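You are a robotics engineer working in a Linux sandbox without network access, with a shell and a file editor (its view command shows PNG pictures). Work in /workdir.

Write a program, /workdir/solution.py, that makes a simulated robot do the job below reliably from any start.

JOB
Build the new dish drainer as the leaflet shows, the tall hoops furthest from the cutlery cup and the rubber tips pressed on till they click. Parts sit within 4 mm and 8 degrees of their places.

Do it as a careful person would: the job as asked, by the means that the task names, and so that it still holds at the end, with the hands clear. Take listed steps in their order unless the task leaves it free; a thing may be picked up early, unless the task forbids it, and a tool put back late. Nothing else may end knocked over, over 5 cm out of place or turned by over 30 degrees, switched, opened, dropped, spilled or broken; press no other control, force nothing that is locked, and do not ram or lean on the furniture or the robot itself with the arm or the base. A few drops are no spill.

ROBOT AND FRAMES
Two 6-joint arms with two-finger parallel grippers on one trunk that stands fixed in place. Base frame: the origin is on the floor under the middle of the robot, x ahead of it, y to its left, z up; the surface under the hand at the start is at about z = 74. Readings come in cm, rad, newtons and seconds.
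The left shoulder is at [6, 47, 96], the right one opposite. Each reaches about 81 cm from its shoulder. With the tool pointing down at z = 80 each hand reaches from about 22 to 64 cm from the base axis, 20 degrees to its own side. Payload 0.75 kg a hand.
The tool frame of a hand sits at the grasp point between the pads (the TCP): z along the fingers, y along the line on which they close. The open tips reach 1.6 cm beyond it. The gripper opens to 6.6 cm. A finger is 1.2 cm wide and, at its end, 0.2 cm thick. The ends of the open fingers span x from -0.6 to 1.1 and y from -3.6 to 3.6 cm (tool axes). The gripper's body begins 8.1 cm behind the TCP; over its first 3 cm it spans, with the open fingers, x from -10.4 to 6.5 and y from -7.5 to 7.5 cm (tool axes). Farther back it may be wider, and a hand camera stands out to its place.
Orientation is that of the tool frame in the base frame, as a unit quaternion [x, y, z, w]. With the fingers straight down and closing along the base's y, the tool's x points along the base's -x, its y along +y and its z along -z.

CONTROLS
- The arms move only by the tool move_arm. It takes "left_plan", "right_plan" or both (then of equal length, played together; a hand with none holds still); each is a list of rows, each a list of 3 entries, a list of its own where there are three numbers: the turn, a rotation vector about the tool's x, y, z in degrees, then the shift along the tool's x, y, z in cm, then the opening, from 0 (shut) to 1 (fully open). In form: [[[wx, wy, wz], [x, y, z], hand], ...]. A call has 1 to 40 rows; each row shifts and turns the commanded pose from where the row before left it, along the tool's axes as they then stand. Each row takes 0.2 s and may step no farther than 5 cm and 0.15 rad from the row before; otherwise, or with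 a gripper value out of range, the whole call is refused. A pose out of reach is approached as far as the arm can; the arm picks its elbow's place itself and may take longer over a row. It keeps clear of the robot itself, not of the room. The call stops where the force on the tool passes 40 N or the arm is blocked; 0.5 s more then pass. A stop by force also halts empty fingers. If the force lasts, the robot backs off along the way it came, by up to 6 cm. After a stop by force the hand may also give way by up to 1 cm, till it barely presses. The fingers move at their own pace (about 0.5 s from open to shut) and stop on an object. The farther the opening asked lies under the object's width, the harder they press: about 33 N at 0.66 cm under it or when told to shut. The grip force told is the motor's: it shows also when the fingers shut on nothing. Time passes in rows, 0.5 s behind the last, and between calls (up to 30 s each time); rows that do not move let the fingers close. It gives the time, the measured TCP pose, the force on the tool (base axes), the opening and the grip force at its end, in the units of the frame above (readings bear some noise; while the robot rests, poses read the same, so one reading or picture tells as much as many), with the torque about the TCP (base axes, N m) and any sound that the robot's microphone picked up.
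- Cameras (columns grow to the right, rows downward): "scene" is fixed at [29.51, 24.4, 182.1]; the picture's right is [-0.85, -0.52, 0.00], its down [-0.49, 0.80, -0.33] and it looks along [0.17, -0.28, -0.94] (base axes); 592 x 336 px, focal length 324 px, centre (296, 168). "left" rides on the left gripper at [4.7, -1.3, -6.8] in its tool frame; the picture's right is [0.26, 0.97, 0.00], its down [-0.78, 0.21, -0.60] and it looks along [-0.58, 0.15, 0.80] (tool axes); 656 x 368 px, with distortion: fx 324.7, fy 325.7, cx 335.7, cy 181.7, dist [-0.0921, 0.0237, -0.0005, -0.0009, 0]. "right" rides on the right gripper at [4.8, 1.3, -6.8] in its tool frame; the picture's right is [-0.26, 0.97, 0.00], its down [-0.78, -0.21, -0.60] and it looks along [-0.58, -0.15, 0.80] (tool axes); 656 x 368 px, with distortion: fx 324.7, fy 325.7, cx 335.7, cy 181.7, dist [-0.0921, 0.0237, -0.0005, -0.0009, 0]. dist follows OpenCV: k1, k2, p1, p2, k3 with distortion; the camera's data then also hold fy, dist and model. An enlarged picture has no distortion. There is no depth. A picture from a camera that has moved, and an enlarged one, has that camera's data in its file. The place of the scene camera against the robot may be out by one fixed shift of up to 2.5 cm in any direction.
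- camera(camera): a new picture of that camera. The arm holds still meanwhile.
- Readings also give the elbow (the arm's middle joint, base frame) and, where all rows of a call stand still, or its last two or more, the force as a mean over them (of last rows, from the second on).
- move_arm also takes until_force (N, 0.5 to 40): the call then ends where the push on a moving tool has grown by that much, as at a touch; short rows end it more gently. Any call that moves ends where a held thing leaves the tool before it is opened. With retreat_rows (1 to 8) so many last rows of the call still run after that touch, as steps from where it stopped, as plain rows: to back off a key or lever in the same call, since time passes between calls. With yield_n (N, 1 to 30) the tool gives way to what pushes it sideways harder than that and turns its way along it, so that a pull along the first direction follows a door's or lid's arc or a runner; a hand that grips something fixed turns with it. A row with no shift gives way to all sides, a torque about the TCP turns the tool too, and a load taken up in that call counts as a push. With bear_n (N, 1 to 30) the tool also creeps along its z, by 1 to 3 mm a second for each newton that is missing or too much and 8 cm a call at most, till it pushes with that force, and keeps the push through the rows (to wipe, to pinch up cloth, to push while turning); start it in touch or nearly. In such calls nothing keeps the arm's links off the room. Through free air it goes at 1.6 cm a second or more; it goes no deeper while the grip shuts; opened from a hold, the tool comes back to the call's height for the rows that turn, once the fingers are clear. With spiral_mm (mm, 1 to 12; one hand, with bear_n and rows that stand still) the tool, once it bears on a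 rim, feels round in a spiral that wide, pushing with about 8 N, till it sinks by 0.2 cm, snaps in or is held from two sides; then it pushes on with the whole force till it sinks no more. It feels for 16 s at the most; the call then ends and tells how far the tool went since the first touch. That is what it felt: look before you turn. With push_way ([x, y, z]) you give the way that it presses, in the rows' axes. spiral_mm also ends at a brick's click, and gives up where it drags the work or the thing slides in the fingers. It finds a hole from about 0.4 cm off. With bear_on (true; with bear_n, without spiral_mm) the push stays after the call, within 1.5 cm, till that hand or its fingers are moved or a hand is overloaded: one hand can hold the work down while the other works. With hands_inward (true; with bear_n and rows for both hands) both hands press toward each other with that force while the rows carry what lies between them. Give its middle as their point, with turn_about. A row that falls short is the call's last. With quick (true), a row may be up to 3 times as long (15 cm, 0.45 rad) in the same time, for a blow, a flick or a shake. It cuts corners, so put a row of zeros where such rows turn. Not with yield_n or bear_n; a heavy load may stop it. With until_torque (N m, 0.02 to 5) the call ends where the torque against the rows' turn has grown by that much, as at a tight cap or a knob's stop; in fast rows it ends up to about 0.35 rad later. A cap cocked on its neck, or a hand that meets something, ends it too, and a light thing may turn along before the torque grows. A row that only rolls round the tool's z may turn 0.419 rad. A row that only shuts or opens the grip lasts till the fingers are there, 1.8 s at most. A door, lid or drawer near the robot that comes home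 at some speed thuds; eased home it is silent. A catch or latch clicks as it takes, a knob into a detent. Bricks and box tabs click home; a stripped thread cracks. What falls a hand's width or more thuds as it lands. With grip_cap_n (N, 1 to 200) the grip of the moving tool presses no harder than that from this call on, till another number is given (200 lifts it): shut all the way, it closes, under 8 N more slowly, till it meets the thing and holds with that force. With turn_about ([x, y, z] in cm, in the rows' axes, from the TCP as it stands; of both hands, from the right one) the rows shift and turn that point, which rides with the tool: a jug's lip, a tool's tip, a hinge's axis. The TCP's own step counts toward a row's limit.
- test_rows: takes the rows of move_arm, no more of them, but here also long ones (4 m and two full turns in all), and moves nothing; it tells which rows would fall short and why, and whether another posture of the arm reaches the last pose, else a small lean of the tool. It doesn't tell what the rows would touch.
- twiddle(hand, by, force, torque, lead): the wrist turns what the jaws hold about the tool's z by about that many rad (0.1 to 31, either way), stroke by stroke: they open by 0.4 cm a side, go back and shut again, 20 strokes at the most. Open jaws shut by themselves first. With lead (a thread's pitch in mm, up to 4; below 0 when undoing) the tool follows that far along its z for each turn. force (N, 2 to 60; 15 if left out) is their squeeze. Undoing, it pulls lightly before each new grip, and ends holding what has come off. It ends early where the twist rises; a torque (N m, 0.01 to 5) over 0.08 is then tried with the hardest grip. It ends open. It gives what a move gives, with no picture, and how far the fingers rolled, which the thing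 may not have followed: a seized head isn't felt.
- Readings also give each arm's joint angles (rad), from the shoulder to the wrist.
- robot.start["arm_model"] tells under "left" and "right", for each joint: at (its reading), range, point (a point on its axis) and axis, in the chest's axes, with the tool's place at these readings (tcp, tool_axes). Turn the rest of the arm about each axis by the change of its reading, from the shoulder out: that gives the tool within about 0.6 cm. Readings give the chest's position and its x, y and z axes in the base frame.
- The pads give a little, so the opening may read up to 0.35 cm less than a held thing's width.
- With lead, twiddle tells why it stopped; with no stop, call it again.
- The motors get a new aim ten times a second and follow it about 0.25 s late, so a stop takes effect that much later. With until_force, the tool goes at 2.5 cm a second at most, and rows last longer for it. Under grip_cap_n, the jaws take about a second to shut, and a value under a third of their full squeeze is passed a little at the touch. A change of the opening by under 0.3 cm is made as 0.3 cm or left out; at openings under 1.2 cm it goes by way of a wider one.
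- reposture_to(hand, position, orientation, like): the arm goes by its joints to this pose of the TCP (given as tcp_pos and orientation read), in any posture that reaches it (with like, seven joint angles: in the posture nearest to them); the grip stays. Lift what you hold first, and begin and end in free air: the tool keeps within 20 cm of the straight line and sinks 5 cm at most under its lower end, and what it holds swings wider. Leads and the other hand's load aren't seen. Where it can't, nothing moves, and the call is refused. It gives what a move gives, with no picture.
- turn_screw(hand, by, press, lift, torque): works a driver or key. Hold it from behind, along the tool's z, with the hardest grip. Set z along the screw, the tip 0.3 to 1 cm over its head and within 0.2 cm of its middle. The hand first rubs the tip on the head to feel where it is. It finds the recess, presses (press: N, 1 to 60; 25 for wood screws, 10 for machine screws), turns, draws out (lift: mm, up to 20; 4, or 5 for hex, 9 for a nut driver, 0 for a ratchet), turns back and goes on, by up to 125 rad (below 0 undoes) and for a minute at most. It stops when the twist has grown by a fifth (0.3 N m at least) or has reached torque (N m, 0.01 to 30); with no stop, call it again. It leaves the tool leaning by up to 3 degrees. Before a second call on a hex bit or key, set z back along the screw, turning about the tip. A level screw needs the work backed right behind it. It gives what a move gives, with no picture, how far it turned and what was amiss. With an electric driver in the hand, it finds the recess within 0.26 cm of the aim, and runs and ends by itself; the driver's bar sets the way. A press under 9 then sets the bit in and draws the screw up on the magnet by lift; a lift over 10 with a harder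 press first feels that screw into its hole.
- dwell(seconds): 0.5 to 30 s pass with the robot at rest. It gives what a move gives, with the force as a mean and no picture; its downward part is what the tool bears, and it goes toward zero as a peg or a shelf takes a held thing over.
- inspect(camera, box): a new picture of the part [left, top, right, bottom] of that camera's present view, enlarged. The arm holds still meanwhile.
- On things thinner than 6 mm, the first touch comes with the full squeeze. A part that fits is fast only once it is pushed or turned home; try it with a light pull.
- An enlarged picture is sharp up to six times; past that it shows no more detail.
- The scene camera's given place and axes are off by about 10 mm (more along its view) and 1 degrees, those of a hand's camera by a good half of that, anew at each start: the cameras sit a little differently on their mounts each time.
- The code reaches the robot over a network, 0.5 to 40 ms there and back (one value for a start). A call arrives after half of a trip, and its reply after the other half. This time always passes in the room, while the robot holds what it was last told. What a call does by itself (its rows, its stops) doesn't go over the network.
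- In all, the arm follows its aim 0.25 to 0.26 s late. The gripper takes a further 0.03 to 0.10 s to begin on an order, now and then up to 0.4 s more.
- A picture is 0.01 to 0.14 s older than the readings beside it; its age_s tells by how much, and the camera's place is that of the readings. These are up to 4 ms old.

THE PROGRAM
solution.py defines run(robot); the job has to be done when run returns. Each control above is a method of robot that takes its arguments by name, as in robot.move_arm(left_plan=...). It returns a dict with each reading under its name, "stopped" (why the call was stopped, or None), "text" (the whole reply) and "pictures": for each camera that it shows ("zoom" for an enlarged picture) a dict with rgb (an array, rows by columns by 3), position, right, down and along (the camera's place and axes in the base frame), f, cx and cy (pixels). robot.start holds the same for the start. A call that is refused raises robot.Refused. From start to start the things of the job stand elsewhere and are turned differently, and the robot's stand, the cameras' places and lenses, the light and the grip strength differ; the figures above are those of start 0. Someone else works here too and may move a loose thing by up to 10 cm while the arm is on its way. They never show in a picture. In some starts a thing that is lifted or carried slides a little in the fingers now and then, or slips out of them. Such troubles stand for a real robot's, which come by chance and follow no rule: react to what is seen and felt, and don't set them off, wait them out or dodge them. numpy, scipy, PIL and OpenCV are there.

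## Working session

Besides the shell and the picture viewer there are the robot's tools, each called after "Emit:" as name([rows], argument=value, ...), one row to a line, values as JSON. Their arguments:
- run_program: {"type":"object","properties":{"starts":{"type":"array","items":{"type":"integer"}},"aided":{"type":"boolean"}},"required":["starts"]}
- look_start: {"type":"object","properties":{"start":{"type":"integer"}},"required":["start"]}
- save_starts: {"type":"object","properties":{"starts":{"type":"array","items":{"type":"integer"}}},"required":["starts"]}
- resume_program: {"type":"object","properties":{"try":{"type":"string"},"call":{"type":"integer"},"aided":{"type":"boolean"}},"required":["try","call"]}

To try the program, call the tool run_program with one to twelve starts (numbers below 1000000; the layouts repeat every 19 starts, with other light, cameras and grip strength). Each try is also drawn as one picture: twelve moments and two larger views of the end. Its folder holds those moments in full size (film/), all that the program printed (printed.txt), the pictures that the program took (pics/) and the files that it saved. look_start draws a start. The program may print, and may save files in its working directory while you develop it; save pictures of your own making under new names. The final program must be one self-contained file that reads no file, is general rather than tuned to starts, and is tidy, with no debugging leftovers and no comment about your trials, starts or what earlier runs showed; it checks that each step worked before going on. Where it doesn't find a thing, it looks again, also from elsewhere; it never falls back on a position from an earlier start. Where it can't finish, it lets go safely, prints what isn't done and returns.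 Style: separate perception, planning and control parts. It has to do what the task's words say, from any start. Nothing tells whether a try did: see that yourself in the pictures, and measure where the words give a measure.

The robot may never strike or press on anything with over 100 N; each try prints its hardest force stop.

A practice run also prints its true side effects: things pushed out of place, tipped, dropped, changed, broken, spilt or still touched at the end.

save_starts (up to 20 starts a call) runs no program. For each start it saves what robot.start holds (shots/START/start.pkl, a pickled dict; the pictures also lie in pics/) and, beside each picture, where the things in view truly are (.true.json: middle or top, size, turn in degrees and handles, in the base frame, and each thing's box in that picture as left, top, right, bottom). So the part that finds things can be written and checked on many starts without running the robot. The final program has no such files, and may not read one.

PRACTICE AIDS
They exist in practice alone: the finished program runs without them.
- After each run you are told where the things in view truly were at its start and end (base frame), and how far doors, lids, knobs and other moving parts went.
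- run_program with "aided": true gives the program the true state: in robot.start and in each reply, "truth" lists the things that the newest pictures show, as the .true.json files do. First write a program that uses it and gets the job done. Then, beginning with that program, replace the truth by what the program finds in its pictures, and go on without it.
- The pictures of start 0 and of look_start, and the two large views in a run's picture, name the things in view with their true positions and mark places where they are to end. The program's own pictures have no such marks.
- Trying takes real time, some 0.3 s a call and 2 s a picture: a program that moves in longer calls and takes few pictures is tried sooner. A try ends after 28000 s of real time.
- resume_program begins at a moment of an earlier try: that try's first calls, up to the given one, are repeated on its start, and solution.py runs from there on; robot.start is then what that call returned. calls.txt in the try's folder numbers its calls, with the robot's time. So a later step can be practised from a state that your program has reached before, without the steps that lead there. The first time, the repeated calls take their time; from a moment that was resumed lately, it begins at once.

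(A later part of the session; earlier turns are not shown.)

```bash
cd /workdir && cat src/50_world.py src/54_grasps.py src/56_plan.py
```

```text
# ======================================================================================
# Planning: what is where, and free ways through it
# ======================================================================================
ROOMY = 2.4
OVER_THE_TABLE = Body([("deck", block((20, -80, 0), (90, 80, TABLE_Z + 13.5)))])


def travel_cost(start, end):
    return np.sum(abs(end - start) * [1, 1, 1, 0.5, 0.5, 0.3], axis=-1)


class Part:
    """One part of the kit: lying loose, held by an arm, or placed on the deck or on a carrier, which is another part."""

    def __init__(self, world, kind, frame):
        self.world, self.kind, self.body = world, kind, kind.body
        self.holder, self.grasp, self.placed, self.carrier = None, None, False, None
        self.relative, self.mishaps = frame, 0

    @property
    def base(self):
        if self.placed:
            return self.carrier.pose if self.carrier else self.world.deck
        return self.holder.tool if self.holder else np.eye(4)

    @property
    def pose(self):
        return self.base @ self.relative

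    @pose.setter
    def pose(self, frame):
        self.relative = inverse(self.base) @ frame

    def pass_to(self, holder, grasp=None, seat=None):
        frame = self.pose
        self.holder, self.grasp, self.placed = holder, grasp, seat is not None
        self.carrier = seat.base.part if seat and seat.base else None
        self.pose = frame


class World:
    """The arms, the deck and the parts. Until it is surveyed, anything may stand anywhere on the table."""

    def __init__(self, arms):
        self.arms, self.parts = arms, []
        self.table, self.deck, self.leaflet = TABLE_Z, None, None
        self.surveyed = False

    def other(self, arm):
        return self.arms[OTHER[arm.hand]]

    def held_by(self, arm):
        return next((part for part in self.parts if part.holder is arm), None)

    def seat_pose(self, seat):
        return (seat.base.part.pose if seat.base else self.deck) @ seat.relative

    def things(self, without=()):
        """The (body, pose) pairs of the parts and the deck's fittings."""
        parts = [(part.body, part.pose) for part in self.parts
                 if part not in without and not (part.carrier and part.carrier in without)]
        return parts + [(DECK, self.deck)] * (self.deck is not None and DECK not in without)

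    def robot_in_view(self, arm, q):
        """What of the robot may show in this arm's camera when it stands at readings q."""
        return [(finger_body(arm.opening), arm.chain.tool(q)), (PLATFORM, np.eye(4)), *self.other(arm).shape()]


class Space:
    """What one arm, and the part that it may carry, has to keep clear of."""

    # Room to be left in addition by the three links, the palm, the fingers and a carried part.
    EXTRA = (1.2, 1.2, 0.8, 0.6, 0.0, 0.0)

    def __init__(self, world, arm, without=(), others=None, loaded=True):
        self.arm, self.floor, held = arm, world.table + TRAY_FLOOR, world.held_by(arm)
        self.carried = (held.body, held.relative) if held and loaded else None
        things = world.things([*without, held]) + (world.other(arm).shape() if others is None else others)
        self.clouds = [apply(frame, body.cloud) for body, frame in things]
        self.lows = np.array([cloud.min(axis=0) for cloud in self.clouds]).reshape(-1, 3)
        self.highs = np.array([cloud.max(axis=0) for cloud in self.clouds]).reshape(-1, 3)
        solids = [(body, np.eye(4)) for body in [PLATFORM, TRUNK] + [OVER_THE_TABLE] * (not world.surveyed)]
        anchor = world.deck if world.leaflet is None else world.leaflet
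        solids += [(DECK_PLATE, world.deck), (LEAFLET, anchor)] * (anchor is not None)
        self.solids = [(body, inverse(frame)) for body, frame in solids]
        self.walls = (-57, 57) if anchor is None else np.clip(anchor[1, 3] + np.array([-60, 60]), [-62, 57], [-57, 62])

    def clearance(self, q, opening, enough=ROOMY):
        things = self.arm.shape(q, opening)
        if self.carried:
            things.append((self.carried[0], things[-1][1] @ self.carried[1]))
        placed = [apply(frame, body.corners) for body, frame in things]
        folded = 3 * (things[1][0].distances(apply(inverse(things[1][1]), placed[3])).min() - 0.4)
        ends, across = np.vstack(placed[2:]), np.vstack(placed[1:])[:, 1]
        spare = np.repeat(np.subtract(0.7, 2 * np.array(self.EXTRA[2:len(placed)])), list(map(len, placed[2:])))
        least = min(enough, folded, (ends[:, 2] - self.floor + spare).min(), across.min() - self.walls[0], self.walls[1] - across.max(),
                    *((body.distances(apply(back, ends)) + spare).min() for body, back in self.solids))
        for (body, frame), corners, extra in zip(things, placed, self.EXTRA):
            near = np.all((self.lows < corners.max(axis=0) + least + extra)
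                          & (self.highs > corners.min(axis=0) - least - extra), axis=1)
            if least > 0 and near.any():
                points = np.vstack([self.clouds[k] for k in np.nonzero(near)[0]])
                least = body.clearance(frame, points, least + extra) - extra
        return least

    def roomy(self, q, opening):
        return self.clearance(q, opening) > ROOMY - 0.01

    def way_out(self, tool, direction, opening, least=0.0, most=17.0):
        """The nearest pose in this direction that is roomy, or else the roomiest that can be reached along it."""
        chain, best = self.arm.chain, (-np.inf, tool)
        last = chain.reach(tool)
        tightest = min(self.clearance(last, opening), 0.6) - 0.4
        for distance in np.arange(least, most + 0.1):
            there = shifted(tool, direction * distance)
            q = chain.reach(there)
            if chain.room(q) < min(chain.room(last), -0.03) or abs(q - last).max() > 0.8:
                break
            last, clearance = q, self.clearance(q, opening)
            if clearance > best[0] - 0.02:
                best = (clearance, there)
            if not tightest < clearance < ROOMY - 0.01:
                break
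        return best[1]

    def passable(self, start, end, opening, need):
        count = int(np.sum(abs(end - start) * [60, 60, 50, 25, 30, 13]) / max(1.7 * need, 1.2)) + 1
        shares = sorted(np.arange(1, count + 1) / count, key=lambda share: abs(share - 0.5))
        return all(self.clearance(start + (end - start) * share, opening, need + 0.01) >= need for share in shares)

    def _shortened(self, path, opening, need):
        """The waypoints after the first, without those that can be skipped."""
        k = next(k for k in range(len(path) - 1, 0, -1) if k == 1 or self.passable(path[0], path[k], opening, need))
        return [path[k]] + (self._shortened(path[k:], opening, need) if k + 1 < len(path) else [])

    def route(self, start, end, opening):
        """Joint waypoints from start to end that keep clear, or None. Ways are grown from both ends till they meet."""
        need = 0.85 * min(self.clearance(start, opening), self.clearance(end, opening)) - 0.05
        if self.passable(start, end, opening, need):
            return [end]
        random, trees = np.random.default_rng(0), ([[start]], [[end]])
        for attempt in range(500):
            own, other = trees[attempt % 2], trees[1 - attempt % 2]
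            branch = own[random.integers(len(own))]
            scatter = random.normal(size=6) * [0.2, 0.15, 0.25, 0.15, 0.25, 0.2] * min(attempt / 20, 1)
            q = branch[-1] + scatter + random.uniform(0, 0.3) * (other[0][0] - branch[-1]) - random.uniform(0, 0.25) * np.eye(6)[1]
            if self.arm.chain.room(q) > 0 and self.clearance(q, opening) >= need and self.passable(branch[-1], q, opening, need):
                own.append([*branch, q])
                nearest = min(other, key=lambda twig: travel_cost(q, twig[-1]))
                if self.passable(q, nearest[-1], opening, need):
                    path = own[-1] + nearest[::-1]
                    return self._shortened(path[::-1] if attempt % 2 else path, opening, need)
        return None
# ======================================================================================
# Planning: grasps
# ======================================================================================
STAND_OFF = 4.5


class Grasp:
    """A tool pose in a part's frame. Risk rates how surely it holds, skew how badly it suits putting the part in."""

    def __init__(self, kind, frame, width, risk=0.0, skew=0.0):
        self.kind, self.frame, self.width, self.risk, self.skew = kind, frame, width, risk, skew
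        self.opening = min(width + 1.25, FULL_OPENING)

    def moved(self, frame):
        """The same grasp, taken as sound, at another pose in the part's frame."""
        grasp = Grasp(self.kind, frame, self.width, self.risk, self.skew)
        grasp.fits = True
        return grasp

    def hand(self, hand, back=0.0):
        frame = backed(self.frame, back)
        return [(palm_body(hand), frame), (finger_body(self.opening), frame)]

    def fits(self):
        """Whether the open hand gets there without touching the part."""
        return all(body.clearance(frame, self.kind.body.cloud, 1.0) > 0.25
                   for hand, back in [("left", 0), ("right", 0), ("left", STAND_OFF / 2)] for body, frame in self.hand(hand, back))


def pinches(kind, point, outward, along, width, pitches, leans=(0,), risk=0.0, depths=(0.4, 1.0)):
    """Grasps of this point that come from outward, leaned about along and pitched toward it by these degrees."""
    for leaned, pitch, flip, depth in itertools.product(np.radians(leans), np.radians(pitches), (1, -1), depths):
        closing = cross(along, outward)
        turn = rotation(along * leaned) @ rotation(-closing * pitch) @ axes(-outward, flip * closing)
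        slant = np.arccos(np.clip(-turn[2, 2], -1, 1))
        yield Grasp(kind, pose(turn, point) @ pose(None, [-0.15, 0, -depth]), width, risk + 0.5 * (depth - 0.4),
                    0.6 * slant ** 2 + 3 * turn[2, 1] ** 2 + 0.12 * np.hypot(*point[:2]))


@functools.cache
def grasps(kind):
    """All grasps of a kind of part, but for those that its turns give."""
    top, wire, wide = kind.body.high[2], 0.55, range(-60, 61, 15)
    leans, flat = (-30, -15, 0, 15, 30), (-90, -60, 60, 90)
    if kind in (TALL_HOOP, LOW_HOOP):
        bar, slope = top - wire / 2, unit([1, 0, 1])
        sites = [([x, 0, bar], Z, X, wire, wide, leans) for x in (0, 1.2, 2.3)]
        sites += [([2.5, 0, bar - 2] + 2 * slope, slope, cross(Y, slope), wire, range(-45, 46, 15), (0,), 0.2),
                  ([4.5, 0, bar - 3], X, Z, wire, range(-45, 46, 15), (0,), 0.3)]
        sites += [(*site, wire, (-40, -20, 0, 20, 40), flat, 0.5, (1.4,)) for site in [([0, 0, bar], Z, X), ([4.5, 0, bar - 3.5], X, Z)]]
    elif kind is HANDLE:
        sites = [([x, 0, top - 0.8], Z, X, 1.6, wide, leans) for x in (0, 1.6, 3.1)]
        sites += [([x, 0, top - 0.8], Z, X, 1.6, (-40, -20, 0, 20, 40), flat, 0.3, (1.1,)) for x in (0, 2.5)]
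    elif kind is POST:
        sites = [([0, 0, z], X, Z, 1.36, range(-45, 91, 15), (0,), 0.0, (0.4, 1.15)) for z in (10.2, 8.5, 6.3, 3.8)]
    elif kind is TIP:
        sites = [([0, 0, 1.15], X, Z, 1.86, range(-60, 91, 10), (0,), 0.0, (0.9, 1.15))]
    elif kind is LEDGE:
        sites = [([0, 0, top], Z, X, 0.33, range(-45, 46, 15), (0,), 0.0, (0.85,))]
    elif kind is DIVIDER:
        sites = [([x, 0, top - 0.9], Z, X, 0.36, range(-75, 76, 15)) for x in (0, 0.8)]
        sites += [([1.5, 0, z], X, Z, 0.36, range(-45, 46, 15), (0,), 0.2) for z in (2.0, 5.5)]
        sites += [([0, 0, z], Y, Z, 4.8, range(-45, 46, 15), (0,), 0.6, (1.5,)) for z in (3.0, 5.0)]
    else:
        x, y, z = kind.body.high - [0.15, 0.15, 0.6]
        fine, depths = range(-60, 61, 5 if kind is DISH else 15), (1.2,) if kind is DISH else (0.3, 1.0)
        sites = [([share * x, 0, z], Z, X, 2 * y + 0.3, fine, (0,), 0.0, depths) for share in (0, 0.3, 0.6)]
        sites += [([x, share * y, z], Z, Y, 0.3, fine, (0,), 0.3, depths) for share in (-0.55, 0, 0.55)]
        sites += [([share * x, y, z], Z, X, 0.3, fine, (0,), 0.3, depths) for share in (-0.55, 0, 0.55)]
    return [grasp for site in sites for grasp in pinches(kind, *site)]


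def turns(kind):
    return np.array([pose(rot_z(2 * np.pi * k / kind.turns)) for k in range(kind.turns)])


def hands_apart(first, second, hand):
    """How far two hands stay from each other while a part goes from the first grasp, of this hand, to the second."""
    least = 1.5
    for back, other_back in [(0, 0), (0, STAND_OFF / 2), (STAND_OFF / 2, 0), (0, STAND_OFF), (STAND_OFF, 0)]:
        for (body, frame), extra in zip(first.hand(hand, back), (0.6, 0.0)):
            points = np.vstack([apply(at, other.cloud) for other, at in second.hand(OTHER[hand], other_back)])
            least = body.clearance(frame, points, least + extra) - extra
            if least < 0:
                return least
    return least


# An arm with a grasp on a part that has the pose frame.
Hold = collections.namedtuple("Hold", "cost arm grasp frame")


class Stances:
    """The ways in which one arm can grip a part at one pose, or let it go there. Slack is granted to a grasp once taken."""

    def __init__(self, space, choices, frame, slack=0.0):
        kind, chain, self.tightest = choices[0].kind, space.arm.chain, 0.15 - slack
        self.space, self.choices, self.frames, self.holds = space, choices, frame @ turns(kind), {}
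        tools = self.frames @ np.array([grasp.frame for grasp in choices])[:, None]
        stops = np.array([tools] * 6)
        for stop, (back, rise) in zip(stops, [(0, 0), (0.5, 0), (1, 0), (0, 3), (0, kind.depth + 6), (1, 5)]):
            stop[..., :3, 3] += rise * Z - back * STAND_OFF * tools[..., :3, 2]
        self.postures = chain.reach(stops)
        room = chain.room(self.postures).min(axis=0)
        lowest = (tools[..., 2, :3] @ finger_body(2.0).corners.T).min(axis=-1) + tools[..., 2, 3]
        usable = ((room > 0.01 - 0.15 * slack) & (abs(self.postures - self.postures[0]).max(axis=(0, -1)) < 0.9 + slack)
                  & (lowest > apply(frame, kind.body.corners)[:, 2].min() - 0.1 - 2 * slack))
        self.strain = np.where(usable, 3 * np.maximum(0.25 - room, 0) + 0.06 * self.postures[0, ..., 3] ** 2, np.inf)
        self.least = self.strain.min(axis=1)

    def hold(self, index):
        """The best hold with this one of the grasps; its cost is infinite if there is none."""
        if index not in self.holds:
            grasp = self.choices[index]
            best = Hold(np.inf, self.space.arm, grasp, None)
            for turn in np.argsort(self.strain[index]):
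                if self.strain[index, turn] > best.cost - 0.2 or np.isinf(self.strain[index, turn]) or not grasp.fits:
                    break
                clearance = 0.9
                for q in self.postures[:4, index, turn]:
                    clearance = self.space.clearance(q, grasp.opening, clearance) if clearance > self.tightest else -1.0
                cost = self.strain[index, turn] + 4 * (0.9 - clearance) ** 2
                if clearance > self.tightest and cost < best.cost:
                    best = Hold(cost, self.space.arm, grasp, self.frames[turn])
            self.holds[index] = best
        return self.holds[index]


class InAir:
    """Like Stances, for a part in the air: there the arm is free to use any of these grasps."""

    def __init__(self, arm, choices, frame=None):
        self.arm, self.choices, self.frame, self.least = arm, choices, frame, np.zeros(len(choices))

    def hold(self, index):
        return Hold(0.0 if self.choices[index].fits else np.inf, self.arm, self.choices[index], self.frame)
# ======================================================================================
# Planning: how a part gets to its place
# ======================================================================================
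# A part is held by first, and goes to second by this way: "insert", "rest" or "pass".
Plan = collections.namedtuple("Plan", "cost first way second")
NO_PLAN = Plan(np.inf, None, None, None)


def cheapest(plans):
    return min(plans, key=lambda plan: plan.cost, default=NO_PLAN)


def hold_on_deck(world, arm):
    """The best hold of this arm on the deck's ledge."""
    stances = Stances(Space(world, arm, others=[]), grasps(LEDGE), world.deck @ LEDGE_PLACE)
    hold = min(map(stances.hold, range(len(stances.choices))), key=lambda hold: hold.cost + hold.grasp.skew)
    if hold.frame is None:
        raise Trouble("the deck cannot be reached")
    return hold


class Planner:
    """Plans the way of one part to a pose: in one hand, from hand to hand, or by a rest on the table."""

    PASS_COST, REST_COST = 1.6, 2.5

    def __init__(self, world, part, goal, hold=None):
        self.world, self.part, self.goal, self.kind = world, part, goal, part.kind
        self.spaces = {hand: Space(world, arm, [part], [], loaded=False) for hand, arm in world.arms.items()}
        self.all = grasps(part.kind)
        if part.holder and not hold:
            hold = Hold(0.0, part.holder, part.grasp.moved(inverse(part.relative)), part.pose)
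        self.starts = {hold.arm.hand: InAir(hold.arm, [hold.grasp], hold.frame)} if hold else self._stances(part.pose)

    def _ratings(self, choices, share):
        """The costs of these grasps, with this share of their skew. After mishaps, other grasps get their chance."""
        chance = np.random.default_rng(self.part.mishaps).uniform(0, max(self.part.mishaps - 1, 0), len(choices))
        return np.array([grasp.risk + share * grasp.skew for grasp in choices]) + chance * (len(choices) > 1)

    def _stances(self, frame):
        return {hand: Stances(space, self.all, frame) for hand, space in self.spaces.items()}

    def _carry(self, starts, frame, way):
        """The best plan that takes the part to frame in one hand."""
        best = NO_PLAN
        for hand, firsts in starts.items():
            seconds = Stances(self.spaces[hand], firsts.choices, frame, 0.15 if self.part.holder else 0.0)
            extras = self._ratings(firsts.choices, 1)
            bounds = extras + firsts.least + seconds.least
            for index in np.argsort(bounds):
                if bounds[index] >= best.cost - 0.1:
                    break
                second = seconds.hold(index)
                if extras[index] + second.cost < best.cost:
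                    first = firsts.hold(index)
                    best = cheapest([best, Plan(extras[index] + first.cost + second.cost, first, way, second)])
        return best

    def meeting(self, first, second):
        """A pose of the part in the air at which the arms of these two holds can both grip it, or None."""
        holds = (first, second)
        a, b = (hold.grasp.frame for hold in holds)
        own = pose(axes(a[:3, 2] + b[:3, 2] + 1e-3 * a[:3, 0], a[:3, 2] - b[:3, 2]), (a[:3, 3] + b[:3, 3]) / 2)
        frames = np.array([pose(rot_z(yaw) @ rot_x(roll) @ axes(bearing(0, tilt), Y * SIDE[first.arm.hand]), [x, 0, 0])
                           for yaw in (-0.4, 0, 0.4) for roll in (-0.4, 0, 0.4) for tilt in np.arange(-0.6, 2.0, 0.3)
                           for x in self.world.leaflet[0, 3] - np.array([12, 6, 0])]) @ inverse(own)
        frames[:, 2, 3] += self.world.table + 23
        postures = [hold.arm.chain.reach(frames @ np.array([hold.grasp.frame, backed(hold.grasp.frame, 9)])[:, None])
                    for hold in holds]
        room = np.min([hold.arm.chain.room(qs).min(axis=0) for hold, qs in zip(holds, postures)], axis=0)
        costs = sum(0.1 * qs[0, :, 3] ** 2 + 0.02 * qs[0, :, 5] ** 2 for qs in postures) - 2 * np.minimum(room, 0.45)
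        for k in [k for k in np.argsort(costs) if room[k] > 0.08][:25]:
            stands = [(qs[0, k], hold.grasp.opening) for hold, qs in zip(holds, postures)]
            if all(self.spaces[hold.arm.hand].roomy(*stand) for hold, stand in zip(holds, stands)):
                if Space(self.world, second.arm, self.world.parts, first.arm.shape(*stands[0])).clearance(*stands[1]) > 0.3:
                    return frames[k]
        return None

    def _pairs(self, firsts, seconds, extras):
        """Pairs of holds whose hands come from different sides, each with its cost so far; roughly the cheapest first."""
        own, first_extras = np.array([grasp.frame for grasp in firsts.choices])[:, None, None], self._ratings(firsts.choices, 0.1)
        frames = turns(self.kind)[::max(1, self.kind.turns // 12)] @ np.array([grasp.frame for grasp in self.all])[:, None]
        spread = np.arccos(np.clip(np.sum(frames[..., :3, 2] * own[..., :3, 2], axis=-1), -1, 1))
        apart = np.linalg.norm(frames[..., :3, 3] - own[..., :3, 3], axis=-1) * np.sin(spread / 2)
        costs = self.PASS_COST + first_extras[:, None, None] + extras[:, None] + 0.8 * np.maximum(1.3 - spread, 0)
        bounds = np.where((spread > 0.7) & (apart > 1.5), costs + firsts.least[:, None, None] + seconds.least[:, None], np.inf)
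        order = np.argsort(bounds, axis=None)[:np.isfinite(bounds).sum()]
        for i, k, turn in zip(*np.unravel_index(order, bounds.shape)):
            second = seconds.hold(k)
            if np.isfinite(second.cost) and np.isfinite((first := firsts.hold(i)).cost):
                yield (bounds[i, k, turn], costs[i, k, turn] + first.cost + second.cost,
                       first, second._replace(grasp=second.grasp.moved(frames[k, turn])))

    def _pass(self, firsts, seconds, extras, limit):
        """The best plan that costs less than limit and passes the part from one hand to the other."""
        best, patience = NO_PLAN._replace(cost=limit), 6000
        for bound, cost, first, second in self._pairs(firsts, seconds, extras):
            if bound >= best.cost - 0.2 or patience < 0:
                break
            if cost < best.cost - 0.1:
                clearance = hands_apart(first.grasp, second.grasp, first.arm.hand)
                cost, patience = cost + 1.5 * (1.5 - clearance) ** 2, patience - (8 if best.way else 1)
                if clearance > 0.5 and cost < best.cost:
                    frame, patience = self.meeting(first, second), patience - 20
                    best = best if frame is None else Plan(cost, first, "pass", second._replace(frame=frame))
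        return best if best.way else NO_PLAN

    def _passes(self, limit):
        for hand, firsts in self.starts.items():
            yield self._pass(firsts, Stances(self.spaces[OTHER[hand]], self.all, self.goal), self._ratings(self.all, 1), limit)

    def _relays(self):
        """Plans that pass the part to the other hand, only to take it back with a better grasp."""
        random = np.random.default_rng(0)
        for _, (hand, firsts) in itertools.product(range(6), self.starts.items()):
            extras = self._ratings(self.all, 0) + random.exponential(20, len(self.all))
            there = self._pass(firsts, InAir(self.world.arms[OTHER[hand]], self.all), extras, np.inf)
            if there.way and (back := Planner(self.world, self.part, self.goal, there.second).plan(relay=False)).way:
                yield there._replace(cost=there.cost + back.cost)

    def _rests(self):
        """Plans that set the part down on the free table in front of the deck, where a hand can take it on."""
        size, things = self.kind.body.high[0], self.world.things([self.part])
        for u, v in sorted(itertools.product((0, -5, 5, -10, 10), (2.5, 4)), key=lambda spot: abs(spot[0]) - spot[1]):
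            spot = self.world.deck @ pose(None, [u, -12 - size - v, 0])
            if spot[0, 3] - size > self.world.leaflet[0, 3] - 19 and all(body.clearance(frame, spot[None, :3, 3], 9) > size + 3 for body, frame in things):
                down = self._carry(self.starts, spot, "rest")
                if down.way and (on := self._carry(self._stances(spot), self.goal, "insert")).way:
                    yield down._replace(cost=self.REST_COST + down.cost + on.cost)

    def plan(self, limit=np.inf, relay=True):
        """The best plan, if it costs less than limit."""
        best = self._carry(self.starts, self.goal, "insert")
        if self.kind is not TIP and min(best.cost, limit) > self.PASS_COST + 0.5:
            best = cheapest([best, *self._passes(min(best.cost, limit))])
        if self.kind.stands and min(best.cost, limit) > self.REST_COST + 1.5:
            best = cheapest([best, *itertools.islice(self._rests(), 2)])
        if relay and self.kind is not TIP and np.isinf(min(best.cost, limit)):
            best = next(self._relays(), NO_PLAN)
        return best
```

```bash
cd /workdir && cat dev/s_drop.py dev/pl.py; cat runs/037_start81/printed.txt | head -30; ls runs/037_start81 runs/037_start81/state; wc -l runs/037_start81/log.txt
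```

```text
_N = int(os.getcwd().split('start')[-1]); _R = np.random.default_rng(_N + CFG.get('seed', 0))
_pl = Arm._play
def _pl2(s, rows):
    d = _L.get('drop')
    if d and d[0] is s and s.gripped:
        if d[1] < len(rows):
            k = d[1]; _L['drop'] = None
            if k: _pl(s, rows[:k])
            LOG('DROP at', s.tool[:3, 3].round(1))
            z = [0, 0, 0]; wide = min((s.gripped + 1.0) / 6.6, 1)
            s.robot.move_arm(**{s.hand + '_plan': [[z, z, wide]] * 4})
            s.robot.move_arm(**{s.hand + '_plan': [[z, z, 0.0]] * 2})
            return _pl(s, rows[k:k + 1] if False else rows[k:])
        d[1] -= len(rows)
    _pl(s, rows)
Arm._play = _pl2
_gr = Handler._grip
def _gr2(s, arm, part, grasp):
    _gr(s, arm, part, grasp)
    if not part.holder and _L.get('seat') in _L['todo']:
        _L['todo'].remove(_L['seat']); _L['drop'] = [arm, int(_R.integers(4, 26))]
Handler._grip = _gr2
def _script(job):
    w = job.world; job.park(); job.inspector.calibrate(); job.survey()
    real, _L['todo'] = CFG['cases'][_N]; _L['todo'] = list(_L['todo'])
    job.seats = job.seats[:max(real) + 1]
    for k, seat in enumerate(job.seats):
        if k not in real:
            p = Part(w, seat.kind, w.seat_pose(seat)); w.parts.append(p); p.pass_to(None, seat=seat); seat.part = p
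    extra = collections.Counter(p.kind for p in w.parts) 
    Job.missing = lambda s: extra - collections.Counter(p.kind for p in w.parts)
    try: job.build(); print('built')
    except Trouble as e: print('gave up', e)
    job.leave()
CFG['script'] = _script
from vw import *
import sys,time
def _d(o):
    if isinstance(o, Hold):
        g = o.grasp.frame
        return '%s(%.1f,%.1f,%.1f p%d l%d c%.1f)' % (o.arm.hand[0], *apply(g, [.15, 0, .6]), np.degrees(np.arccos(np.clip(-g[2, 2], -1, 1))), np.degrees(np.arcsin(min(1, abs(g[2, 1])))), o.cost)
    return 'plan %.1f %s %s %s' % (o.cost, _d(o.first), o.way, _d(o.second)) if o.way else 'noplan'
job=unp(sys.argv[1]); w=job.world
seat=job.empty_seat(); print(seat.kind.name)
def report(seat):
    part=[p for p in w.parts if p.kind is seat.kind and not p.placed][0]
    pl=Planner(w,part,w.seat_pose(seat))
    for name,frame in [('pick',part.pose),('seat',w.seat_pose(seat))]:
        for h,s in pl._stances(frame).items():
            hs=[s.hold(i) for i in range(len(s.choices))]; ok=[x for x in hs if np.isfinite(x.cost)]
            print(' ',name,h,frame[:3,3].round(1),np.isfinite(s.least).sum(),len(ok),[_d(x) for x in sorted(ok,key=lambda x:x.cost)[:3]])
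    t=time.time(); print('  ',_d(job.choose(seat)[1]),'%.1fs'%(time.time()-t))
d0=w.deck
for dx in (0,1.5,3):
    w.deck=shifted(d0,[-dx,0,0]); print('dx',dx)
    report(seat)
runs/037_start81:
calls.txt
dbg
film
film.png
log.txt
moves.pkl
pics
printed.txt
search_001.pkl
search_002.pkl
solution.py
state

runs/037_start81/state:
16_162.pkl
140 runs/037_start81/log.txt
```

```bash
cd /workdir && cut -c1-200 runs/037_start81/log.txt | sed -n 1,140p | grep -v "^ *$" | head -140 | cut -c1-170
```

```text
   2    3  = park left ->  
   4    6  = park right ->  
   4    6  > calibrate 
  25   44   = park left ->  
  38   79   = park right ->  
  61  133   = park left ->  
  98  220   = park right ->  
 113  256   = park left ->  
 113  256  > survey 
 125  280   find handle 2 of 2 [34.95 22.80 74.38 h0 l0.6] [50.38 22.91 74.42 h-180 l0.5] 
 125  280   find tall hoop 4 of 4 [50.26 40.13 74.40 h-180 l0.5] [34.83 40.04 74.34 h-180 l0.5] [50.34 31.51 74.40 h0 l0.4] [34.89 31.41 74.35 h-180 l0.4] 
 125  280   find low hoop 4 of 4 [50.33 35.82 74.38 h-180 l0.5] [34.85 35.70 74.33 h-179 l0.2] [50.35 27.21 74.38 h-179 l0.4] [34.92 27.09 74.33 h-180 l0.4] 
 137  304   find cup 1 of 1 [40.24 -30.26 74.28 h177 l0.6] 
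 137  304   find sponge dish 1 of 1 [36.08 -42.18 74.16 h-2 l0.7] 
 137  304   find divider 1 of 1 [45.47 -42.50 74.28 h-98 l1.3] 
 137  304   find post 0 of 3 001_find
 137  304   find tip 3 of 3 [28.27 -38.74 74.29 h-52 l0.4] [28.52 -33.21 74.29 h-13 l0.2] [28.77 -27.71 74.29 h-33 l0.2] 
 150  327   find post 2 of 3 [51.88 -39.77 74.36 h-104 l0.9] [52.47 -28.84 74.36 h-45 l0.5] 002_find
 162  348   find post 1 of 1 [52.33 -34.36 74.35 h-82 l0.1] 
 162  348  SEATED handle [-0.  0.  0.] lean 0.0 turn 0.0
 162  348  SEATED handle [-0.  0.  0.] lean 0.0 turn 0.0
 162  348  SEATED tall hoop [0. 0. 0.] lean 0.0 turn 0.0
 162  348  SEATED tall hoop [-0.  0.  0.] lean 0.0 turn 0.0
 162  348  SEATED tall hoop [-0.  0.  0.] lean 0.0 turn 0.0
 162  348  SEATED tall hoop [-0.  0.  0.] lean 0.0 turn 0.0
 162  348  SEATED low hoop [-0. -0.  0.] lean 0.0 turn 0.0
 162  348  SEATED low hoop [-0. -0.  0.] lean 0.0 turn 0.0
 162  348  SEATED low hoop [-0. -0.  0.] lean 0.0 turn 0.0
 162  348  SEATED low hoop [-0.  0.  0.] lean 0.0 turn 0.0
 162  348  SEATED post [-0. -0.  0.] lean 0.0 
 162  348  SEATED post [-0.  0.  0.] lean 0.0 
 162  348  SEATED post [0. 0. 0.] lean 0.0 
 162  348  SEATED tip [0. 0. 0.] lean 0.0 
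 162  348  SEATED tip [0. 0. 0.] lean 0.0 
 162  348  SEATED tip [0. 0. 0.] lean 0.0 
 162  348  ==== seat 16 sponge dish real 254
 162  348  = choose seat sponge dish -> sponge dish[36.08 -42.18 74.16 h-2 l0.7] noplan 
 162  348  PRINT Looking again, as no way was found to bring the sponge dish to its place.
 162  348  > recover sponge dish[36.08 -42.18 74.16 h-2 l0.7] False
 166  361    = measure right ->  fit q0.77 n194 v2 d0.070 step [ 0.7 -0.2 -0.2] [0.07 0.08 0.09] 003_measure
 166  361   = at_rest sponge dish[36.16 -42.10 74.25 h-3 l0.3] ->  
 166  361  = choose seat sponge dish -> sponge dish[36.16 -42.10 74.25 h-3 l0.3] noplan 
 166  361  PRINT Looking again, as no way was found to bring the sponge dish to its place.
 166  361  > recover sponge dish[36.16 -42.10 74.25 h-3 l0.3] False
 170  372    = measure right ->  fit q0.90 n185 v2 d0.068 step [-1.  -0.8 -0.1] [-0.04 -0.03  0.06] 004_measure
 170  372   = at_rest sponge dish[36.12 -42.13 74.31 h-3 l1.0] ->  
 170  372  = choose seat sponge dish -> sponge dish[36.12 -42.13 74.31 h-3 l1.0] noplan 
 170  372  PRINT Looking again, as no way was found to bring the sponge dish to its place.
 170  372  > recover sponge dish[36.12 -42.13 74.31 h-3 l1.0] False
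 174  381    = measure right ->  fit q0.92 n131 v2 d0.063 step [ 1.  -0.5 -0.1] [ 0.07 -0.01 -0.2 ] 005_measure
 174  381   = at_rest sponge dish[36.19 -42.15 74.11 h-3 l1.2] ->  
 174  381  = choose seat sponge dish -> sponge dish[36.19 -42.15 74.11 h-3 l1.2] noplan 
 174  381  PRINT Looking again, as no way was found to bring the sponge dish to its place.
 174  381  > recover sponge dish[36.19 -42.15 74.11 h-3 l1.2] False
 178  392    = measure right ->  fit q0.70 n182 v2 d0.048 step [0.3 2.2 0.1] [-0.1   0.01  0.29] 006_measure
 178  392   = at_rest sponge dish[36.08 -42.13 74.39 h-3 l1.1] ->  
 178  392  = choose seat sponge dish -> sponge dish[36.08 -42.13 74.39 h-3 l1.1] noplan 
 178  392  PRINT Looking again, as no way was found to bring the sponge dish to its place.
 178  392  > recover sponge dish[36.08 -42.13 74.39 h-3 l1.1] False
 182  407    = measure right ->  fit q0.99 n135 v2 d0.056 step [-0.8 -0.6 -0.1] [-0.    0.05 -0.03] 007_measure
 182  407   = at_rest sponge dish[36.08 -42.08 74.37 h-3 l0.6] ->  
 182  407  = choose seat sponge dish -> sponge dish[36.08 -42.08 74.37 h-3 l0.6] noplan 
 182  407  PRINT Looking again, as no way was found to bring the sponge dish to its place.
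 182  407  > recover sponge dish[36.08 -42.08 74.37 h-3 l0.6] False
 186  421    = measure right ->  fit q0.96 n140 v2 d0.061 step [ 0.7 -0.8  0.1] [ 0.02 -0.   -0.06] 008_measure
 186  421   = at_rest sponge dish[36.10 -42.09 74.30 h-3 l0.5] ->  
 186  421  = choose seat sponge dish -> sponge dish[36.10 -42.09 74.30 h-3 l0.5] noplan 
 186  421  PRINT Looking again, as no way was found to bring the sponge dish to its place.
 186  421  > recover sponge dish[36.10 -42.09 74.30 h-3 l0.5] False
 190  431    = measure right ->  fit q0.79 n159 v2 d0.068 step [-0.9 -0.2  0.1] [ 0.05 -0.06 -0.05] 009_measure
 190  431   = at_rest sponge dish[36.15 -42.14 74.26 h-3 l0.8] ->  
 190  431  = choose seat sponge dish -> sponge dish[36.15 -42.14 74.26 h-3 l0.8] noplan 
 190  431  PRINT Looking again, as no way was found to bring the sponge dish to its place.
 190  431  > recover sponge dish[36.15 -42.14 74.26 h-3 l0.8] False
 193  440    = measure right ->  fit q0.79 n149 v2 d0.062 step [-0.3  0.6 -1.9] [ 0.07 -0.08 -0.01] 010_measure
 193  440   = at_rest sponge dish[36.22 -42.23 74.25 h-5 l0.8] ->  
 193  440  = choose seat sponge dish -> sponge dish[36.22 -42.23 74.25 h-5 l0.8] noplan 
 193  440  PRINT Looking again, as no way was found to bring the sponge dish to its place.
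 193  440  > recover sponge dish[36.22 -42.23 74.25 h-5 l0.8] False
 197  450    = measure right ->  fit q0.86 n192 v2 d0.052 step [ 0.7 -0.2  1.9] [-0.06  0.12  0.04] 011_measure
 197  450   = at_rest sponge dish[36.17 -42.10 74.29 h-3 l0.1] ->  
 197  450  = choose seat sponge dish -> sponge dish[36.17 -42.10 74.29 h-3 l0.1] noplan 
 197  450  PRINT Looking again, as no way was found to bring the sponge dish to its place.
 197  450  > recover sponge dish[36.17 -42.10 74.29 h-3 l0.1] False
 203  468    = measure right ->  fit q0.82 n261 v3 d0.050 step [0.9 0.3 0. ] [-0.02  0.01  0.03] 012_measure
 203  468   = at_rest sponge dish[36.14 -42.09 74.32 h-3 l0.8] ->  
 203  468  = choose seat sponge dish -> sponge dish[36.14 -42.09 74.32 h-3 l0.8] noplan 
 203  468  PRINT Looking again, as no way was found to bring the sponge dish to its place.
 203  468  > recover sponge dish[36.14 -42.09 74.32 h-3 l0.8] False
 206  479    = measure right ->  fit q0.99 n136 v2 d0.048 step [-0.8 -0.3  0.1] [-0.02 -0.04 -0.02] 013_measure
 206  479   = at_rest sponge dish[36.12 -42.13 74.30 h-3 l0.1] ->  
 206  479  = choose seat sponge dish -> sponge dish[36.12 -42.13 74.30 h-3 l0.1] noplan 
 206  479  PRINT Looking again, as no way was found to bring the sponge dish to its place.
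 206  479  > recover sponge dish[36.12 -42.13 74.30 h-3 l0.1] False
 212  493    = measure right ->  fit q0.73 n256 v3 d0.049 step [-1.8 -0.3 -0.2] [ 0.03 -0.06 -0.05] 014_measure
 212  493   = at_rest sponge dish[36.16 -42.19 74.25 h-3 l1.8] ->  
 212  493  = choose seat sponge dish -> sponge dish[36.16 -42.19 74.25 h-3 l1.8] noplan 
 212  493  PRINT Looking again, as no way was found to bring the sponge dish to its place.
 212  493  > recover sponge dish[36.16 -42.19 74.25 h-3 l1.8] False
 215  500    = measure right ->  fit q0.70 n192 v2 d0.056 step [-0.6  1.2  0.3] [-0.06  0.02  0.03] 015_measure
 215  500   = at_rest sponge dish[36.09 -42.17 74.27 h-3 l2.5] ->  
 215  500  = choose seat sponge dish -> sponge dish[36.09 -42.17 74.27 h-3 l2.5] noplan 
 215  500  PRINT Looking again, as no way was found to bring the sponge dish to its place.
 215  500  > recover sponge dish[36.09 -42.17 74.27 h-3 l2.5] False
 219  508    = measure right ->  fit q0.82 n194 v2 d0.059 step [ 3.4 -0.4 -0.1] [0.04 0.09 0.11] 016_measure
 219  508   = at_rest sponge dish[36.14 -42.07 74.38 h-3 l1.1] ->  
 219  508  = choose seat sponge dish -> sponge dish[36.14 -42.07 74.38 h-3 l1.1] noplan 
 219  508  PRINT Looking again, as no way was found to bring the sponge dish to its place.
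 219  508  > recover sponge dish[36.14 -42.07 74.38 h-3 l1.1] False
 222  517    = measure right ->  fit q0.81 n154 v2 d0.051 step [-0.7  0.4  0. ] [-0.01 -0.03 -0.04] 017_measure
 222  517   = at_rest sponge dish[36.13 -42.10 74.33 h-3 l0.9] ->  
 222  517  = choose seat sponge dish -> sponge dish[36.13 -42.10 74.33 h-3 l0.9] noplan 
 222  517  PRINT Looking again, as no way was found to bring the sponge dish to its place.
 222  517  > recover sponge dish[36.13 -42.10 74.33 h-3 l0.9] False
 226  529    = measure right ->  fit q0.93 n135 v2 d0.067 step [-0.1 -0.5 -0.1] [ 0.02 -0.   -0.04] 018_measure
 226  529   = at_rest sponge dish[36.15 -42.11 74.29 h-3 l0.4] ->  
 226  529  = choose seat sponge dish -> sponge dish[36.15 -42.11 74.29 h-3 l0.4] noplan 
 226  529  PRINT Looking again, as no way was found to bring the sponge dish to its place.
 226  529  > recover sponge dish[36.15 -42.11 74.29 h-3 l0.4] False
 230  540    = measure right ->  fit q0.70 n176 v2 d0.062 step [-0.5 -0.2 -0.1] [-0.03 -0.01  0.  ] 019_measure
 230  540   = at_rest sponge dish[36.12 -42.12 74.29 h-3 l0.4] ->  
 230  540  = choose seat sponge dish -> sponge dish[36.12 -42.12 74.29 h-3 l0.4] noplan 
 230  540  PRINT Looking again, as no way was found to bring the sponge dish to its place.
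 230  540  > recover sponge dish[36.12 -42.12 74.29 h-3 l0.4] False
 235  551    = measure right ->  fit q0.78 n243 v3 d0.051 step [-1.6 -0.6  0.2] [ 0.01 -0.05 -0.07] 020_measure
 235  551   = at_rest sponge dish[36.13 -42.17 74.22 h-3 l2.0] ->  
 235  551  = choose seat sponge dish -> sponge dish[36.13 -42.17 74.22 h-3 l2.0] noplan 
 235  551  PRINT Looking again, as no way was found to bring the sponge dish to its place.
 235  551  > recover sponge dish[36.13 -42.17 74.22 h-3 l2.0] False
 239  561    = measure right ->  fit q0.77 n181 v2 d0.069 step [ 0.8 -0.7 -0.2] [0.04 0.02 0.05] 021_measure
 239  561   = at_rest sponge dish[36.17 -42.15 74.28 h-3 l1.6] ->  
 239  561  = choose seat sponge dish -> sponge dish[36.17 -42.15 74.28 h-3 l1.6] noplan 
 239  561  PRINT Looking again, as no way was found to bring the sponge dish to its place.
 239  561  > recover sponge dish[36.17 -42.15 74.28 h-3 l1.6] False
 242  568    = measure right ->  fit q0.86 n159 v2 d0.056 step [0.4 0.2 0.1] [ 0.02  0.02 -0.05] 022_measure
 242  568   = at_rest sponge dish[36.19 -42.13 74.23 h-3 l1.2] ->  
 242  568  PRINT gave up the sponge dish would not go in
 243  573  = park left ->  
 244  575  = park right ->  
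 244  575  END real 460 cpu 128 mb 387
```

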